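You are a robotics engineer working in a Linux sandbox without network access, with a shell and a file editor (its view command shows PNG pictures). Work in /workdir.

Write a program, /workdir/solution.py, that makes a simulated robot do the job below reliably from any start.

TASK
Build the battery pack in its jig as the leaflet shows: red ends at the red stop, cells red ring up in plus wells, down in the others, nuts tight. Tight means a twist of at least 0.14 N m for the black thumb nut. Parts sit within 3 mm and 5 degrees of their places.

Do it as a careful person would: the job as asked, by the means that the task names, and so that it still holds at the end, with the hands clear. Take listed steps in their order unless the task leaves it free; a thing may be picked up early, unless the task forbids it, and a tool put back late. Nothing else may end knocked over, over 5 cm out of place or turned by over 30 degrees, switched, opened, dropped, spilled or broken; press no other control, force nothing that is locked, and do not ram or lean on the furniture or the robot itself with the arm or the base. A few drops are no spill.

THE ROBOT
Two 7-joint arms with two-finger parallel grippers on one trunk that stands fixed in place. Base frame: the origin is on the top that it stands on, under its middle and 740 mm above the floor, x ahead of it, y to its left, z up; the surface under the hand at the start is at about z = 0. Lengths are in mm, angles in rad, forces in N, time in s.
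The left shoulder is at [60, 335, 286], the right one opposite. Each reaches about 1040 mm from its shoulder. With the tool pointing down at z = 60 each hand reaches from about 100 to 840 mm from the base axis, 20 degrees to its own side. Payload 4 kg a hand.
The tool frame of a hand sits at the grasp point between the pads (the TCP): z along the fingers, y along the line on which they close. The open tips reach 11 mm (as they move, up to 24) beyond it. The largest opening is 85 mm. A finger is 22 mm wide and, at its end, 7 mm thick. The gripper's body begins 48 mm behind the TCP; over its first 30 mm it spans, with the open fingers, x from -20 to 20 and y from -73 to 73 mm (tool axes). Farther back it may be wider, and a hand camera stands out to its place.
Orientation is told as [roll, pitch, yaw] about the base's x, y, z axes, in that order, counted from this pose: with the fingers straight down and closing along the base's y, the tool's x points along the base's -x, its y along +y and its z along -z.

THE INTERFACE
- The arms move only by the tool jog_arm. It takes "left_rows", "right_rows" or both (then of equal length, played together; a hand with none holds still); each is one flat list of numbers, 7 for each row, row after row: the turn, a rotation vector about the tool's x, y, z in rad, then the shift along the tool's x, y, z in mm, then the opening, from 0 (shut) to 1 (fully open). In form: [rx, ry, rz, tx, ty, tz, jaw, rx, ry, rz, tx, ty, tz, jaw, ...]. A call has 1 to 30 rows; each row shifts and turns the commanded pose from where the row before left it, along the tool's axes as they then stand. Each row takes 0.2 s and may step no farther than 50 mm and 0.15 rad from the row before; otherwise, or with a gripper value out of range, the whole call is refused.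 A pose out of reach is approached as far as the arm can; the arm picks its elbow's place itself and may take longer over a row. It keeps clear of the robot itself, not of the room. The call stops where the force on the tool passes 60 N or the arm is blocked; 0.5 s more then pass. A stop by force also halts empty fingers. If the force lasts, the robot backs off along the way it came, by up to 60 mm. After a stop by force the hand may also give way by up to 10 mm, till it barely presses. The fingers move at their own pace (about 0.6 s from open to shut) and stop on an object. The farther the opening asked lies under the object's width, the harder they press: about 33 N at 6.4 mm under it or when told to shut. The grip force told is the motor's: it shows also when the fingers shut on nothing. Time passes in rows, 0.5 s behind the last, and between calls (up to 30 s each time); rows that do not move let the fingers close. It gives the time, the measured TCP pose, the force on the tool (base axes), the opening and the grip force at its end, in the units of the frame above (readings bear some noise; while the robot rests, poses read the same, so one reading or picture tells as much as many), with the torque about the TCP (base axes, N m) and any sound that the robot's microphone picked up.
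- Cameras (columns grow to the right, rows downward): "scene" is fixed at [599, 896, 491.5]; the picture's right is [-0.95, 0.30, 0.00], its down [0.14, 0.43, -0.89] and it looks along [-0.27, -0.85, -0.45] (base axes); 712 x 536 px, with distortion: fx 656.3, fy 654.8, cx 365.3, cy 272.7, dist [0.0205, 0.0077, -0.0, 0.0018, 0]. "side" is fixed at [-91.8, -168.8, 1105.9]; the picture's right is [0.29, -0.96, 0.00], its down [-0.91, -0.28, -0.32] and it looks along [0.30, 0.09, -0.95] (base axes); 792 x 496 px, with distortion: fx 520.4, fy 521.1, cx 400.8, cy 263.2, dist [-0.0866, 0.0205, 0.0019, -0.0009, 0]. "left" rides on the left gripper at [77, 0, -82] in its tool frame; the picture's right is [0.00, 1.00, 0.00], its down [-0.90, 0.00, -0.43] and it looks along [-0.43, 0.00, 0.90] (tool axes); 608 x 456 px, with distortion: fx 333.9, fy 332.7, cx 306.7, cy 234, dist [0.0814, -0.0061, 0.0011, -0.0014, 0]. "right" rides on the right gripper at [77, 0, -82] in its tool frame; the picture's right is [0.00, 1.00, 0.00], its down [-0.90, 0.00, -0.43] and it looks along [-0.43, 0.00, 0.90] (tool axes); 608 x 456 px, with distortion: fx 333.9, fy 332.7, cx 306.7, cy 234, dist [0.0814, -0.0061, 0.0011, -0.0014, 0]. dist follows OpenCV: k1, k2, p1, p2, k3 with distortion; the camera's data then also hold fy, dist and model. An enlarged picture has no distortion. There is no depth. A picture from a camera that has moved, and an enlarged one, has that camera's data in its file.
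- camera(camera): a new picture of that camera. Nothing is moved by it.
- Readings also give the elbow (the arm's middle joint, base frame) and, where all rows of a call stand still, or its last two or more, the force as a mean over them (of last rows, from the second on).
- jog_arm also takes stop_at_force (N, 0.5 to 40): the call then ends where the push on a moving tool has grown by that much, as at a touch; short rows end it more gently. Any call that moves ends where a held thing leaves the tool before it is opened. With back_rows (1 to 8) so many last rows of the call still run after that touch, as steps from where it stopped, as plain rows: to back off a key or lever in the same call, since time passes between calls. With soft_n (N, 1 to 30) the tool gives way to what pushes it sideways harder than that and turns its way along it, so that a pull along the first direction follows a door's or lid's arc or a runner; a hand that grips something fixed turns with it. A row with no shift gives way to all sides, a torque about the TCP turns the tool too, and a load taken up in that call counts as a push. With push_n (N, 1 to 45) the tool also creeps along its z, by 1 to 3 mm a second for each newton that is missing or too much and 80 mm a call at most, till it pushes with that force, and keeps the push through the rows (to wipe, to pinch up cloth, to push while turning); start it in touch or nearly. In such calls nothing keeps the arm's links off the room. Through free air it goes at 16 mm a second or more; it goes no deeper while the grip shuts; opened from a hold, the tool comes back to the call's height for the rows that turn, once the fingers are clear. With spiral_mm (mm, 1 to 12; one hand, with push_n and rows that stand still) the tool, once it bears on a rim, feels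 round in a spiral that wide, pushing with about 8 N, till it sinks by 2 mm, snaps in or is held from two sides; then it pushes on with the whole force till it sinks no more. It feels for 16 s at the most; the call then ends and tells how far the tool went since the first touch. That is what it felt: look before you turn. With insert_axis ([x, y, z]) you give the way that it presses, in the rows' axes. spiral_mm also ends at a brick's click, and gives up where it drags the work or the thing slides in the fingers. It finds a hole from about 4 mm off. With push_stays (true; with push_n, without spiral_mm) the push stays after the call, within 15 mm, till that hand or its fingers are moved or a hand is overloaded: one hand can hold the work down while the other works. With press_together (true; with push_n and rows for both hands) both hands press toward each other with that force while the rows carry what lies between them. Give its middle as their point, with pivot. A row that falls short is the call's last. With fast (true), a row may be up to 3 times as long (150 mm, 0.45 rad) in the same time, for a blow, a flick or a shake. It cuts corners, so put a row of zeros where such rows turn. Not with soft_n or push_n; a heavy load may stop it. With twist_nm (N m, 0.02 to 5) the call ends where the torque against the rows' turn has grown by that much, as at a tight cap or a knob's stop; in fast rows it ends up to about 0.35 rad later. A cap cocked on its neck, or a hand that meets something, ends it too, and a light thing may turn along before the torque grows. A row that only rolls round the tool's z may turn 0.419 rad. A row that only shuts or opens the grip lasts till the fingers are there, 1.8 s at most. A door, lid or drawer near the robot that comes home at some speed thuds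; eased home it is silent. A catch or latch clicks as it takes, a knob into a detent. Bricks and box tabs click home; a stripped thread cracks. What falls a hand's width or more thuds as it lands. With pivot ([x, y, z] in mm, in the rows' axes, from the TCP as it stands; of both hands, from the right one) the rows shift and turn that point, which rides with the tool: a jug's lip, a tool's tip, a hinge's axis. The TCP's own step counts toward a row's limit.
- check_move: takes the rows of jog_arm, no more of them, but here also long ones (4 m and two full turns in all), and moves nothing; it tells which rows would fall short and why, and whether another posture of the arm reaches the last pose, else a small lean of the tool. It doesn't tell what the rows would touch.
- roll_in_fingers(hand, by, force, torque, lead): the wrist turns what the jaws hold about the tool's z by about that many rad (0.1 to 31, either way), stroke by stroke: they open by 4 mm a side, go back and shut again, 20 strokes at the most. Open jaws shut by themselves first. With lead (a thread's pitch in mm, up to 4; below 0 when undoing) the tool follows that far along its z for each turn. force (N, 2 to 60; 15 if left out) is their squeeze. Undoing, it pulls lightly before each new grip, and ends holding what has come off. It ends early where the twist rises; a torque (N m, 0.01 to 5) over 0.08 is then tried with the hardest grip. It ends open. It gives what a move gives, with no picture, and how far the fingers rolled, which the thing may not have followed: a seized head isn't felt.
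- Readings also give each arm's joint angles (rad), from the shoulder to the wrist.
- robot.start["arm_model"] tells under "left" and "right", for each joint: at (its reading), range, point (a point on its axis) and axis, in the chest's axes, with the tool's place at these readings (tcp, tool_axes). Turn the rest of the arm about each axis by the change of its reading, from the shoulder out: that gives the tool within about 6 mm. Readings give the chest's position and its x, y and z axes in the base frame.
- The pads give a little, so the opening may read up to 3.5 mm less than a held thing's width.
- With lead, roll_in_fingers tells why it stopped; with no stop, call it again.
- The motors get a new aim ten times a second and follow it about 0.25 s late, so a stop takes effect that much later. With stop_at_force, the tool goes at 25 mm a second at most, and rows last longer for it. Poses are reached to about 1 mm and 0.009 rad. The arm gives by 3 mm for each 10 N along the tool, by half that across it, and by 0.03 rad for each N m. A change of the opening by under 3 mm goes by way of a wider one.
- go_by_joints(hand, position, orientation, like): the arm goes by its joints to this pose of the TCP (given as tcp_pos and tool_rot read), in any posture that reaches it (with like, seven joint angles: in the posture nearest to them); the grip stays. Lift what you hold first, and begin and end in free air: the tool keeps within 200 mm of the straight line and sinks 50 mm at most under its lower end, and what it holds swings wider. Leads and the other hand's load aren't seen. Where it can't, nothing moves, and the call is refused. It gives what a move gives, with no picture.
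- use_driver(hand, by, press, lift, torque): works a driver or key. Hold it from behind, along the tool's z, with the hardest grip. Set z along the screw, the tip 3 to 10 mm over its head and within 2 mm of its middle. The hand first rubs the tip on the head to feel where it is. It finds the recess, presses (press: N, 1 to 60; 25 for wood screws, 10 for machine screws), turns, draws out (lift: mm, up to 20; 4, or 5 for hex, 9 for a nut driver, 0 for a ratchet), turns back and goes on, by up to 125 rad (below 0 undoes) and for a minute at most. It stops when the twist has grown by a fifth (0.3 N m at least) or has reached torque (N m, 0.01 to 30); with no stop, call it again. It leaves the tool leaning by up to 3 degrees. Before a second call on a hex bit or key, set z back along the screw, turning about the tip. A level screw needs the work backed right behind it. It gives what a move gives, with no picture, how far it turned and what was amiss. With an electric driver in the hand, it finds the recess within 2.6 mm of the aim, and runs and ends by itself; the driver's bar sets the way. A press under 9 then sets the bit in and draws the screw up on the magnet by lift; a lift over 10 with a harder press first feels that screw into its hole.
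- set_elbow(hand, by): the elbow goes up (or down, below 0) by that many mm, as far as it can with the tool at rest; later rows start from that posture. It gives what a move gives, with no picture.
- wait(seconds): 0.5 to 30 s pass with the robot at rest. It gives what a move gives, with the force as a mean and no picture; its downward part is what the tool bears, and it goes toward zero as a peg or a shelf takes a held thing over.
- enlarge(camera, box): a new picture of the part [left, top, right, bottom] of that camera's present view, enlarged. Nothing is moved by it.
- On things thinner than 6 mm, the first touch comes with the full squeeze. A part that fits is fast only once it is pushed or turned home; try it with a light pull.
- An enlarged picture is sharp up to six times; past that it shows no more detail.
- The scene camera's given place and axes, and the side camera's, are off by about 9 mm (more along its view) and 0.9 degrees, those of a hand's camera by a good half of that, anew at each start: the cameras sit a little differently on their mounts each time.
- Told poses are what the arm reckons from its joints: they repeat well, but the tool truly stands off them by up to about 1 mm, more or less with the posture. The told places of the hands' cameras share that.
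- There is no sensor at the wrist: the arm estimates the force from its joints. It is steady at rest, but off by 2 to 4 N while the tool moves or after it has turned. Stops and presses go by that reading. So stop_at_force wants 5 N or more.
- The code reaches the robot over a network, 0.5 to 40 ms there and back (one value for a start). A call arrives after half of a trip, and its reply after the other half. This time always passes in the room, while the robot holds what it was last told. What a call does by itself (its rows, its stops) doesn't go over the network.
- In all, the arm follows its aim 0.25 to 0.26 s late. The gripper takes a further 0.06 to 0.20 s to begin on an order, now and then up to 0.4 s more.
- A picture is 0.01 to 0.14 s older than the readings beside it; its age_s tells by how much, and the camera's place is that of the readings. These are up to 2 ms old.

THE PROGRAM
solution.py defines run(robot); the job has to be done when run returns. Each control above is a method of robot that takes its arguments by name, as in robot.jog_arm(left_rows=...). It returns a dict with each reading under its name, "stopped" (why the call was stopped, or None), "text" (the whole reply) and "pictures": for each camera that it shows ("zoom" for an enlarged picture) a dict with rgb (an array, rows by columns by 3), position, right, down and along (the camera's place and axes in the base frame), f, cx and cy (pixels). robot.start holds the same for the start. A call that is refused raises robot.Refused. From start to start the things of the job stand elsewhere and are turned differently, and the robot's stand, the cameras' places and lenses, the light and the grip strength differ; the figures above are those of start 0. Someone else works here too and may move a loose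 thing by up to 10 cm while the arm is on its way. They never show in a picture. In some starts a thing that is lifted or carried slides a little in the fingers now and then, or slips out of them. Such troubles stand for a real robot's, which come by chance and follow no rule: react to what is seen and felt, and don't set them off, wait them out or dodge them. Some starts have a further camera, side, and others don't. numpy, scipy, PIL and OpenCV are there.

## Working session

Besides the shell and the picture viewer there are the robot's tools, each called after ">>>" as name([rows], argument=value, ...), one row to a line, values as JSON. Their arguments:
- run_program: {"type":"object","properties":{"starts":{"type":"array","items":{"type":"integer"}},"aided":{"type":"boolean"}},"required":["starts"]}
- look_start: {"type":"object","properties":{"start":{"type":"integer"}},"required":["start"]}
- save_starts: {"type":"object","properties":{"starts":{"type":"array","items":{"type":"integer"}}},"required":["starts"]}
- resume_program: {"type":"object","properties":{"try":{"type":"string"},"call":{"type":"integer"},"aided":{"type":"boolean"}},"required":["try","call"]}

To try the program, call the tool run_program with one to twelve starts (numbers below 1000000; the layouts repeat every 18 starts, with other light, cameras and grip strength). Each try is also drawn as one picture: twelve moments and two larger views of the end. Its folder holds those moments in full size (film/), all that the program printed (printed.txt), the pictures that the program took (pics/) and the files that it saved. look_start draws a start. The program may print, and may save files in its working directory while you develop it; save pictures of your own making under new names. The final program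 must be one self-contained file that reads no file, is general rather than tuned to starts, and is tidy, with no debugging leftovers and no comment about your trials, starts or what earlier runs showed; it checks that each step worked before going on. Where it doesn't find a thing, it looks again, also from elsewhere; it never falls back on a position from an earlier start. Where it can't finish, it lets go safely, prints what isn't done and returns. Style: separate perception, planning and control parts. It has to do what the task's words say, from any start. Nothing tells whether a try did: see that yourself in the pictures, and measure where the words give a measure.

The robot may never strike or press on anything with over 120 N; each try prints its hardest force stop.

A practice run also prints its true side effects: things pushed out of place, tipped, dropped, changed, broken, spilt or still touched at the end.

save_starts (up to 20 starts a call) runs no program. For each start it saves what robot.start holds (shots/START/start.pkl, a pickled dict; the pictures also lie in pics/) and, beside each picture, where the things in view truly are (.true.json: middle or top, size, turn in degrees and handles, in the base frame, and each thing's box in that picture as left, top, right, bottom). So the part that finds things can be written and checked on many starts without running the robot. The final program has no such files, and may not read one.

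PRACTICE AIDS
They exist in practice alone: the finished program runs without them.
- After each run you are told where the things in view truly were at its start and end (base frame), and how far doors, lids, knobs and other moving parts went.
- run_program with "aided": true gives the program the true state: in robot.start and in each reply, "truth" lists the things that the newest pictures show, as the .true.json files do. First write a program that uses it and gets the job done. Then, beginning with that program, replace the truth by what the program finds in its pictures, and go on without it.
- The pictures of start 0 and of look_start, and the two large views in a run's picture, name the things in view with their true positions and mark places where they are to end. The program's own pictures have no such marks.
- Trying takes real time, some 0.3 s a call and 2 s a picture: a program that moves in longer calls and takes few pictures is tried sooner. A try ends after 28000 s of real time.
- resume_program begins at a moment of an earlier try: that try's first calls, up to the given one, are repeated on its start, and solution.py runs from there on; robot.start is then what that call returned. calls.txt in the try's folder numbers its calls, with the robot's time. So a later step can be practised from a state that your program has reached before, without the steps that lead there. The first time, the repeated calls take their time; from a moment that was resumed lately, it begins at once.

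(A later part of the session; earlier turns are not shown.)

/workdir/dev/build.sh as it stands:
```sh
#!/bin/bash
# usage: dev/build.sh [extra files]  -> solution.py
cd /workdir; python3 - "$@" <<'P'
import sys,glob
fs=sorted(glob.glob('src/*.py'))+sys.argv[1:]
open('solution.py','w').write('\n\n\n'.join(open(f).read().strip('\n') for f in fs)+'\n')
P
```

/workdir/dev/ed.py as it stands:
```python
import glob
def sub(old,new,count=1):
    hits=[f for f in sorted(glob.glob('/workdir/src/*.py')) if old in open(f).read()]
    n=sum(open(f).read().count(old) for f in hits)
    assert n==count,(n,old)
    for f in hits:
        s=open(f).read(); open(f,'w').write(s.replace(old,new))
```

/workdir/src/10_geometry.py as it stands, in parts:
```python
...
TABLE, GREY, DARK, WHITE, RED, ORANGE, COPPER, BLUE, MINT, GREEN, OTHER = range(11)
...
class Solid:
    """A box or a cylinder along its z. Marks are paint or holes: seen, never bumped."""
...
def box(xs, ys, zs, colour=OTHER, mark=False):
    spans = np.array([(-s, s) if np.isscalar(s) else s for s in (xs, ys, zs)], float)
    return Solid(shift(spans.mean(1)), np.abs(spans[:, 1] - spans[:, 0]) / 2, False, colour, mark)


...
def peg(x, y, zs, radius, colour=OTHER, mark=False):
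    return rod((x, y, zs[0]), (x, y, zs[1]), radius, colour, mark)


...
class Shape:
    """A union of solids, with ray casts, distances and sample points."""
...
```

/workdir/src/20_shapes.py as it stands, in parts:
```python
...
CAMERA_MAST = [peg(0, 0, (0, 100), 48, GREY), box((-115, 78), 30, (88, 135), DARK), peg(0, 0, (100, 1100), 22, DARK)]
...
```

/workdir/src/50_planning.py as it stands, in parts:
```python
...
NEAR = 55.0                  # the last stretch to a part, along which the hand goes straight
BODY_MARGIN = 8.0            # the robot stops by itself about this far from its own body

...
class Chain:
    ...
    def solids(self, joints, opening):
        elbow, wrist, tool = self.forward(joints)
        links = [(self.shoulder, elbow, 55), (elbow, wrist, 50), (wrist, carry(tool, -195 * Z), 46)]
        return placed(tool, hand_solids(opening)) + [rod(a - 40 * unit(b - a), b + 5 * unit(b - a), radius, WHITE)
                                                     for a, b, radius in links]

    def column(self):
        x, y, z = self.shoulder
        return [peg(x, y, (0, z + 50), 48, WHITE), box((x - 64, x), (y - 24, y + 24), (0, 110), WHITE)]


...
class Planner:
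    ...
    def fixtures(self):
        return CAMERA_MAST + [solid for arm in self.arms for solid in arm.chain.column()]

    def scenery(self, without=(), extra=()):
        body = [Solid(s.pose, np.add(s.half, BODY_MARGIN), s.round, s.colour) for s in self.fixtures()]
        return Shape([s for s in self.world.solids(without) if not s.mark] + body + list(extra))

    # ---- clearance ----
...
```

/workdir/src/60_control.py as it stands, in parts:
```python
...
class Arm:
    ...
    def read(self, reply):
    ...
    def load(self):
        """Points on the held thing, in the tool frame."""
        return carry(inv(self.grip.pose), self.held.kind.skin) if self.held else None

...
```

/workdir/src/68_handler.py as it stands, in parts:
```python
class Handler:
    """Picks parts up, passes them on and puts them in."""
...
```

```bash
cd /workdir && grep -n "reach\|SETBACK" runs/014_start0/log.txt | cut -c1-330 | head -12; sed -n 160,230p src/10_geometry.py
```

```text
class Shape:
    """A union of solids, with ray casts, distances and sample points."""

    def __init__(self, solids):
        self.solids = list(solids)
        poses = np.array([s.pose for s in self.solids]).reshape(-1, 4, 4)
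        self.axes, self.centres = poses[:, :3, :3], poses[:, :3, 3]
        self.half = np.array([s.half for s in self.solids], float).reshape(-1, 3)
        self.round = np.array([s.round for s in self.solids], bool)
        self.colours = np.array([s.colour for s in self.solids], int)
        self.reach = np.linalg.norm(self.half, axis=1)
        self.bulk = [s for s in self.solids if not s.mark]

    def local(self, points, chosen):
        return (points[None] - self.centres[chosen, None]) @ self.axes[chosen]

    def cast(self, eye, rays, swell=0.0):
        """Range to, and index of, the first solid along each unit ray (inf and -1 for none)."""
        offsets = self.centres - eye
        along = offsets @ rays.T
        near = (offsets ** 2).sum(1)[:, None] - along ** 2 < (self.reach[:, None] + 2 * swell) ** 2
        solid, ray = np.nonzero(near)
        start = np.einsum("kj,kji->ki", -offsets, self.axes)[solid]
        way = np.einsum("nj,nji->ni", rays[ray], self.axes[solid])
        way[np.abs(way) < 1e-9] = 1e-9
        half = self.half[solid] + swell
        first, last = (-np.sign(way) * half - start) / way, (np.sign(way) * half - start) / way
        enter, leave = first.max(1), last.min(1)
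        tube = self.round[solid]
        a = (way[tube, :2] ** 2).sum(1)
        b = (way[tube, :2] * start[tube, :2]).sum(1)
        square = b * b - a * ((start[tube, :2] ** 2).sum(1) - half[tube, 0] ** 2)
        root = np.sqrt(np.maximum(square, 0))
        enter[tube] = np.where(square > 0, np.maximum(enter[tube], (-b - root) / a), np.inf)
        leave[tube] = np.minimum(leave[tube], (-b + root) / a)
        hit = np.nonzero((enter < leave) & (enter > 0))[0]
        hit = hit[np.argsort(-enter[hit])]
        ranges, index = np.full(len(rays), np.inf), np.full(len(rays), -1)
        ranges[ray[hit]], index[ray[hit]] = enter[hit], solid[hit]
        return ranges, index

    def distance(self, points, within=60.0):
        """Signed distance of each point to the shape, cut off at within."""
        low, high = points.min(0), points.max(0)
        outside = np.maximum(np.maximum(low - self.centres, self.centres - high), 0)
        chosen = np.linalg.norm(outside, axis=1) < self.reach + within
        if not chosen.any():
            return np.full(len(points), within)
        local = self.local(points, chosen)
        over = np.abs(local) - self.half[chosen, None]
        tube = self.round[chosen]
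        over[tube, :, 0] = np.hypot(local[tube, :, 0], local[tube, :, 1]) - self.half[chosen][tube, :1]
        over[tube, :, 1] = -1e3
        gaps = np.sqrt((np.maximum(over, 0) ** 2).sum(2)) + np.minimum(over.max(2), 0)
        return np.minimum(gaps.min(0), within)

    def skin(self, spacing):
        """Points spread over the surface."""
        found = []
        for s in self.bulk:
            ticks = [np.linspace(-h, h, int(math.ceil(2 * h / spacing)) + 1) for h in s.half]
            grid = np.array(list(itertools.product(*ticks)))
            grid = grid[(np.abs(grid) > np.array(s.half) - 1e-6).any(1)]
            if s.round:
                scale = np.abs(grid[:, :2]).max(1) / np.maximum(np.hypot(grid[:, 0], grid[:, 1]), 1e-9)
                grid[:, :2] *= scale[:, None]
            found.append(carry(s.pose, grid))
        return np.vstack(found)
```

```bash
cd /workdir && ls runs | tail -8; ls runs/014_start0 | head; grep -a "reach\|SETBACK" runs/014_start0/log.txt | cut -c1-330 | head; tail -20 runs/014_start0/printed.txt
```

```text
013_start14
013_start15
013_start16
013_start17
014_start0
014_start2
015_start0
015_start2
calls.pkl
calls.txt
ck0064.pkl
ck0081.pkl
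ck0124.pkl
ck0140.pkl
ck0166.pkl
ck0182.pkl
ck0206.pkl
ck0222.pkl
solution.py:1996: UserWarning: Gimbal lock detected. Setting third angle to zero since it is not possible to uniquely determine all angles.
  if not all(arm.swing_to(way) for way in ways):
UNDONE ['a cell, ring down, in well 4', 'a cell, ring down, in well 6', 'the frame', 'link 1', 'link 2', 'link 3', 'the balance board', 'the cover', 'the nut at the red end', 'the nut at the white end', 'tightening the nut at the red end', 'tightening the nut at the white end'] clock 1484.2
```

```bash
cd /workdir && ls runs/014_start0 | grep -v "^ck\|^o0"; wc runs/014_start0/log.txt; cat dev/brief.sh; cat > tmp/q2.py <<'P'
import pickle
f=open('/workdir/runs/014_start0/calls.pkl','rb')
n=0
while True:
    try: c,name,k,r=pickle.load(f)
    except EOFError: break
    if isinstance(r,str): print(c,name,'REFUSED',r[:300]); n+=1
    elif r.get('stopped') or any('reach' in q for q in r):
        print(c,name,r.get('stopped'),[ (q,v) for q,v in r.items() if 'reach' in q], [r[s+'_tcp_pos'] for s in('left','right') if s+'_tcp_pos' in r],[r[s+'_tool_rot'] for s in('left','right') if s+'_tcp_pos' in r]); n+=1
    if n>14: break
P
python3 tmp/q2.py | cut -c1-600
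```

```text
calls.pkl
calls.txt
film
film.png
log.txt
o1008_check_grip.jpg
o1025_check_target.jpg
o1028_check_again.jpg
o1037_check_grip.jpg
o1056_check_target.jpg
o1059_check_again.jpg
o1068_check_grip.jpg
o1085_check_target.jpg
o1088_check_again.jpg
o1097_check_grip.jpg
o1116_check_target.jpg
o1119_check_again.jpg
o1128_check_grip.jpg
pics
printed.txt
solution.py
  825 10064 55664 runs/014_start0/log.txt
#!/bin/bash
# brief log: dev/brief.sh RUN [from] [to]
grep -v '^      \.' /workdir/runs/$1*/log.txt | awk -v a=${2:-0} -v b=${3:-99999} '$1>=a && $1<=b' | sed 's/the force on the tool changed.*//; s/; the commanded pose.*//' | grep -v -e ' check_again ' -e ' check_target ' -e post_observer -e ' -> left $' -e ' -> right $' -e ' check_grip ' -e ' sight_s' -e ' check_seat' -e ' lower ' -e ' sight_h' -e 'jog_arm stopped in row .*hand): $' | cut -c1-${W:-200}
103 jog_arm stopped in row 10 (right hand): the force on the tool changed by as much as was asked; the commanded pose now lies on the row's line, as far along as the tool got [] [[476.1, 46.6, 215.3], [360.0, -8.6, 56.7]] [[0.0, -0.597, -2.614], [0.007, -0.012, -1.578]]
115 jog_arm stopped in row 11 (right hand): the force on the tool changed by as much as was asked; the commanded pose now lies on the row's line, as far along as the tool got [] [[476.1, 46.6, 215.3], [359.5, -10.2, 56.6]] [[0.0, -0.597, -2.614], [-0.007, -0.108, -1.571]]
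116 jog_arm stopped in row 2 (right hand): it sank and bears again, or is held from two sides; the commanded pose is now the measured one [] [[476.1, 46.6, 215.3], [359.4, -7.8, 48.5]] [[0.0, -0.597, -2.614], [-0.005, -0.082, -1.573]]
158 jog_arm stopped in row 28 (left hand): the force on the tool changed by as much as was asked; the commanded pose now lies on the row's line, as far along as the tool got [] [[359.4, -73.4, 82.7], [441.0, -212.5, 210.2]] [[0.003, -0.002, 1.564], [0.002, -0.852, 2.091]]
198 jog_arm stopped in row 29 (left hand): the force on the tool changed by as much as was asked; the commanded pose now lies on the row's line, as far along as the tool got [] [[359.6, -22.6, 81.2], [441.5, -163.9, 210.6]] [[0.004, -0.005, 1.574], [0.002, -0.852, 2.091]]
238 jog_arm stopped in row 28 (left hand): the force on the tool changed by as much as was asked; the commanded pose now lies on the row's line, as far along as the tool got [] [[359.5, 28.3, 86.0], [441.7, -114.1, 210.6]] [[0.007, -0.011, 1.635], [0.002, -0.852, 2.091]]
300 jog_arm stopped in row 7 (right hand): the force on the tool changed by as much as was asked; the commanded pose now lies on the row's line, as far along as the tool got [] [[441.4, 94.5, 203.2], [359.5, -46.5, 113.5]] [[-0.002, -0.853, -2.094], [0.005, -0.038, -1.569]]
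312 jog_arm stopped in row 28 (right hand): the force on the tool changed by as much as was asked; the commanded pose now lies on the row's line, as far along as the tool got [] [[441.5, 94.5, 203.2], [359.5, -45.4, 81.9]] [[-0.002, -0.853, -2.094], [-0.009, -0.087, -1.569]]
343 jog_arm stopped in row 11 (left hand): the force on the tool changed by as much as was asked; the commanded pose now lies on the row's line, as far along as the tool got [] [[241.9, -41.4, 70.1], [312.8, -542.1, 400.0]] [[0.021, -0.005, 2.513], [-0.004, 0.002, 2.445]]
372 jog_arm stopped in row 11 (left hand): the force on the tool changed by as much as was asked; the commanded pose now lies on the row's line, as far along as the tool got [] [[239.8, -41.2, 70.6], [312.8, -542.1, 400.0]] [[-0.002, -0.004, 2.657], [-0.004, 0.002, 2.445]]
401 jog_arm stopped in row 12 (left hand): the force on the tool changed by as much as was asked; the commanded pose now lies on the row's line, as far along as the tool got [] [[240.5, -40.5, 70.2], [312.8, -542.1, 400.0]] [[-0.005, 0.002, 2.686], [-0.004, 0.002, 2.445]]
430 jog_arm stopped in row 11 (left hand): the force on the tool changed by as much as was asked; the commanded pose now lies on the row's line, as far along as the tool got [] [[240.4, -40.7, 70.1], [312.8, -542.1, 400.0]] [[-0.002, 0.003, 2.408], [-0.004, 0.002, 2.445]]
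459 jog_arm stopped in row 12 (left hand): the force on the tool changed by as much as was asked; the commanded pose now lies on the row's line, as far along as the tool got [] [[239.7, -40.2, 70.4], [312.8, -542.1, 400.0]] [[-0.016, 0.003, 1.854], [-0.004, 0.002, 2.445]]
488 jog_arm stopped in row 11 (left hand): the force on the tool changed by as much as was asked; the commanded pose now lies on the row's line, as far along as the tool got [] [[120.5, -19.6, 70.1], [312.8, -542.1, 400.0]] [[-0.005, -0.009, 2.443], [-0.004, 0.002, 2.445]]
517 jog_arm stopped in row 11 (left hand): the force on the tool changed by as much as was asked; the commanded pose now lies on the row's line, as far along as the tool got [] [[240.0, -40.9, 70.1], [312.8, -542.1, 400.0]] [[-0.004, 0.005, 2.649], [-0.004, 0.002, 2.445]]
```

```bash
cd /workdir && grep -a "reach\|SETBACK" runs/015_start*/log.txt | cut -c1-420 | head; sed -i 's#014_start0#015_start2#; s/elif r.get(.stopped.) or any/elif any/' tmp/q2.py; python3 tmp/q2.py | cut -c1-700
```

```text
runs/015_start0/log.txt: 549    753  SETBACK the cell link has to be taken in another way | renewed < pick < fetch
runs/015_start0/log.txt: 555    764  SETBACK the cell link has to be taken in another way | renewed < pick < fetch
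runs/015_start0/log.txt: 784   1288     ! jog_arm None {'right hand out of reach, approached as far as the arm can': 'row 12 (row 12: joint 6, 7 at its end (1 is at the shoulder); short by 1.0 mm and 0.07 rad)'}
runs/015_start0/log.txt: 785   1288     ! jog_arm None {'right hand out of reach, approached as far as the arm can': 'row 1 (row 1: joint 6, 7 at its end (1 is at the shoulder); short by 1.0 mm and 0.105 rad)'}
runs/015_start2/log.txt: 541    726  SETBACK no hand can take the cell link | fetch
runs/015_start2/log.txt: 719   1033     ! jog_arm None {'right hand out of reach, approached as far as the arm can': "row 1 (row 1: the arm would meet the robot's body; short by 4.0 mm and 0.017 rad)"}
runs/015_start2/log.txt: 719   1033  SETBACK the right arm was stopped on its way | travel < pick < fetch
runs/015_start2/log.txt: 724   1038     ! jog_arm None {'right hand out of reach, approached as far as the arm can': "row 1 (row 1: the arm would meet the robot's body; short by 19.0 mm and 0.0 rad)"}
runs/015_start2/log.txt: 724   1038  SETBACK the right arm fell short | move < pick < fetch
runs/015_start2/log.txt: 732   1046  SETBACK the thumb nut has moved | check_again < pick < fetch
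252 go_by_joints REFUSED it found no way there; nothing moved
320 go_by_joints REFUSED it found no way there; nothing moved
709 go_by_joints REFUSED it found no way there; nothing moved
711 go_by_joints REFUSED it found no way there; nothing moved
713 go_by_joints REFUSED it found no way there; nothing moved
715 go_by_joints REFUSED it found no way there; nothing moved
719 jog_arm None [('right hand out of reach, approached as far as the arm can', "row 1 (row 1: the arm would meet the robot's body; short by 4.0 mm and 0.017 rad)")] [[272.2, 582.7, 400.1], [132.7, 254.3, 168.6]] [[-0.001, -0.003, -2.271], [-0.007, -0.52, -2.944]]
724 jog_arm None [('right hand out of reach, approached as far as the arm can', "row 1 (row 1: the arm would meet the robot's body; short by 19.0 mm and 0.0 rad)")] [[272.2, 582.8, 400.1], [131.9, 254.8, 159.8]] [[-0.001, -0.003, -2.271], [-0.009, -0.52, -2.944]]
739 go_by_joints REFUSED it found no way there; nothing moved
741 go_by_joints REFUSED it found no way there; nothing moved
743 go_by_joints REFUSED it found no way there; nothing moved
747 jog_arm None [('right hand out of reach, approached as far as the arm can', "row 2 (row 2: the arm would meet the robot's body; short by 6.0 mm and 0.0 rad)")] [[272.4, 582.6, 400.1], [133.3, 254.1, 170.2]] [[-0.001, -0.003, -2.271], [-0.001, -0.525, -2.911]]
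749 go_by_joints REFUSED it found no way there; nothing moved
750 go_by_joints REFUSED it found no way there; nothing moved
751 go_by_joints REFUSED it found no way there; nothing moved
```

```bash
cd /workdir && python3 - <<'P'
exec(open('dev/ed.py').read())
sub('''        body = [Solid(s.pose, np.add(s.half, BODY_MARGIN), s.round, s.colour) for s in self.fixtures()]
        return Shape([s for s in self.world.solids(without) if not s.mark] + body + list(extra))
''','''        columns = [solid for arm in self.arms for solid in arm.chain.column(BODY_MARGIN)]
        return Shape([s for s in self.world.solids(without) if not s.mark] + CAMERA_MAST + columns + list(extra))
''')
sub('''    def column(self):
        x, y, z = self.shoulder
        return [peg(x, y, (0, z + 50), 48, WHITE), box((x - 64, x), (y - 24, y + 24), (0, 110), WHITE)]
''','''    def column(self, swell=0.0):
        x, y, z = self.shoulder
        return [peg(x, y, (0, z + 50), 48 + swell, WHITE), box((x - 64 - swell, x), (y - 24, y + 24), (0, 110), WHITE)]
''')
sub("BODY_MARGIN = 8.0            # the robot stops by itself about this far from its own body","BODY_MARGIN = 6.0            # more room round the robot's own body, short of which it stops by itself")
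P
export OMP_NUM_THREADS=1; (python3 dev/dry.py 8 15 > tmp/y1.txt 2>&1 & python3 dev/dry.py 6 2 > tmp/y2.txt 2>&1; wait); cat tmp/y1.txt tmp/y2.txt | uniq -c | cut -c6-420
```

```text
 1 8 DONE 14s case:r > cell:l > cell:l > cell:l > cell:r H > cell:r H > cell:l H > frame:l > link:l > link:r > link:r > board:l > cover:l > nut:r > nut:l/44 DOWN/45 nut:r > T T {'supply': 5, 'swing': 350}
 1 15 DONE 29s case:r > cell:l > cell:l > cell:l > cell:l H > cell:l H > cell:r H > frame:l/15 > link:r > link:r > link:l/30 DOWN/49 link:l > board:l > cover:l/17 >/14 nut:l/45 DOWN/45 nut:r > nut:l/44 DOWN/45 nut:r > T T {'grasp': 5, 'supply': 13, 'route': 9, 'swing': 385, 'viewpoint': 8, 'handover': 7}
 2 the nut at the white end: no hand can take the thumb nut
 1 6 DONE 80s frame:l DOWN case:r > cell:r > cell:r > cell:l > cell:l H > cell:r DOWN cell:l H > cell:r/15 H > frame:l > link:l > link:l > link:l > board:r > cover:r > nut:r/30 DOWN/29 nut:r > nut:l/45 DOWN/45 nut:l RRT2 > T T {'grasp': 11, 'set_down': 13, 'route': 7, 'swing': 395, 'supply': 47, 'viewpoint': 5, 'handover': 46}
 1 2 DONE 22s case:r > cell:r > cell:l > cell:l > cell:l H > cell:l H > cell:r H > frame:r > link:l > link:l > link:r/19 >/15 board:l > cover:l > nut:r > nut:r/30 DOWN/29 nut:r > T T {'grasp': 5, 'supply': 11, 'route': 6, 'swing': 352, 'viewpoint': 5, 'handover': 6}
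```

```bash
cd /workdir && cat >> dev/hook.py <<'P'
if os.path.exists('/workdir/dev/quick'):
    Arm.roll = lambda s, by, t: (0.0, True)
    Handler.tighten = lambda s, slot: 0.0
P
touch dev/quick; ls dev; dev/build.sh dev/hook.py
```

```text
all_detect.sh
all_dry.sh
base.py
brief.sh
build.sh
calib0.py
dry.py
dshow.py
ed.py
exp1.py
exp2.py
exp3.py
exp4.py
hook.py
kin.py
m_fing.py
m_jig.py
m_parts.py
mont.py
off.py
ov.py
quick
replay.py
rp.py
summ.py
t_detect.py
tools.py
v_crop.py
v_ortho.py
v_survey.py
```

>>> run_program(starts=[19,24])

```text
start 19: the program ran to its end; ended at 1281 s after 955 calls; force stops 0; side effects: none; picture: runs/016_start19/film.png
truly, at the start (base frame, mm): cell case middle [161.0, -180.0, 58.0], turned 162.0 degrees; white cell frame middle [404.0, 121.0, 17.0], turned -178.0 degrees; green balance board middle [305.0, -207.0, 23.0], turned 89.0 degrees; blue pack cover middle [197.0, -6.0, 10.0], turned -26.0 degrees; red-ringed cell middle [304.0, 532.0, 35.0], turned 45.0 degrees; red-ringed cell middle [380.0, 432.0, 41.0], turned -168.0 degrees; red-ringed cell middle [370.0, 236.0, 16.0], turned 13.0 degrees; red-ringed cell middle [472.0, 533.0, 11.0], turned 0.0 degrees; red-ringed cell middle [426.0, 425.0, 41.0], turned -101.0 degrees; red-ringed cell middle [450.0, 352.0, 41.0], turned 149.0 degrees; orange cell link middle [534.0, 232.0, 7.0], turned -71.0 degrees; orange cell link middle [244.0, 269.0, 12.0], turned -83.0 degrees; orange cell link middle [191.0, 107.0, 7.0], turned 36.0 degrees; black thumb nut middle [147.0, 356.0, 6.0], turned -30.0 degrees; black thumb nut middle [72.0, 238.0, 6.0], turned -138.0 degrees; cell holder middle [366.0, 379.0, 11.0], turned -89.0 degrees
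truly, at the end (base frame, mm): cell case middle [360.0, 90.0, 62.0], turned 90.0 degrees; white cell frame middle [360.0, 90.0, 77.0], turned 90.0 degrees; green balance board middle [360.0, 90.0, 101.0], turned 90.0 degrees; blue pack cover middle [360.0, 91.0, 99.0], turned -90.0 degrees; red-ringed cell middle [360.0, 28.0, 47.0], turned -142.0 degrees; red-ringed cell middle [360.0, 53.0, 47.0], turned 142.0 degrees; red-ringed cell middle [360.0, 128.0, 47.0], turned -114.0 degrees; red-ringed cell middle [360.0, 78.0, 47.0], turned 97.0 degrees; red-ringed cell middle [360.0, 103.0, 47.0], turned -133.0 degrees; red-ringed cell middle [360.0, 153.0, 47.0], turned 130.0 degrees; orange cell link middle [360.0, 140.0, 89.0], turned -90.0 degrees; orange cell link middle [360.0, 91.0, 89.0], turned -89.0 degrees; orange cell link middle [361.0, 40.0, 89.0], turned 90.0 degrees; black thumb nut middle [360.0, 174.0, 119.0], turned 93.0 degrees; black thumb nut middle [362.0, 12.0, 120.0], turned -49.0 degrees
a cell, ring down, in well 6: the cell has slid in the fingers
link 2: the cell link lies otherwise than it seemed
link 3: no hand can take the cell link
the nut at the red end: the right arm was stopped on its way
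UNDONE [] clock 1280.9

start 24: the program ran to its end; ended at 1185 s after 878 calls; force stops 0; side effects: none; picture: runs/016_start24/film.png
truly, at the start (base frame, mm): cell case middle [685.0, -435.0, 59.0], turned -105.0 degrees; white cell frame middle [445.0, -217.0, 17.0], turned -131.0 degrees; green balance board middle [491.0, -478.0, 23.0], turned 117.0 degrees; blue pack cover middle [429.0, -607.0, 13.0], turned -63.0 degrees; red-ringed cell middle [78.0, 145.0, 35.0], turned 38.0 degrees; red-ringed cell middle [162.0, 2.0, 41.0], turned -33.0 degrees; red-ringed cell middle [237.0, -48.0, 41.0], turned -14.0 degrees; red-ringed cell middle [104.0, 179.0, 35.0], turned -25.0 degrees; red-ringed cell middle [312.0, 100.0, 41.0], turned -45.0 degrees; red-ringed cell middle [323.0, 48.0, 41.0], turned 47.0 degrees; orange cell link middle [198.0, -238.0, 7.0], turned 78.0 degrees; orange cell link middle [495.0, -60.0, 7.0], turned -129.0 degrees; orange cell link middle [351.0, 128.0, 11.0], turned 84.0 degrees; black thumb nut middle [68.0, 43.0, 6.0], turned 56.0 degrees; black thumb nut middle [116.0, -23.0, 12.0], turned -59.0 degrees; pack parts holder middle [521.0, -463.0, 9.0], turned -63.0 degrees
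truly, at the end (base frame, mm): cell case middle [403.0, -177.0, 62.0], turned -45.0 degrees; white cell frame middle [403.0, -178.0, 77.0], turned -45.0 degrees; green balance board middle [403.0, -178.0, 101.0], turned -45.0 degrees; blue pack cover middle [403.0, -178.0, 99.0], turned -45.0 degrees; red-ringed cell middle [359.0, -133.0, 47.0], turned 73.0 degrees; red-ringed cell middle [430.0, -204.0, 47.0], turned -134.0 degrees; red-ringed cell middle [447.0, -222.0, 47.0], turned -61.0 degrees; red-ringed cell middle [394.0, -169.0, 47.0], turned -65.0 degrees; red-ringed cell middle [377.0, -151.0, 47.0], turned -100.0 degrees; red-ringed cell middle [412.0, -186.0, 47.0], turned 22.0 degrees; orange cell link middle [439.0, -213.0, 89.0], turned 135.0 degrees; orange cell link middle [403.0, -178.0, 89.0], turned -45.0 degrees; orange cell link middle [368.0, -143.0, 89.0], turned -45.0 degrees; black thumb nut middle [344.0, -118.0, 119.0], turned 61.0 degrees; black thumb nut middle [462.0, -237.0, 119.0], turned 128.0 degrees; orange stock bin middle [219.0, 460.0, 35.0], turned -41.0 degrees
the nut at the white end: the thumb nut has to be taken in another way
UNDONE [] clock 1185.3
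```

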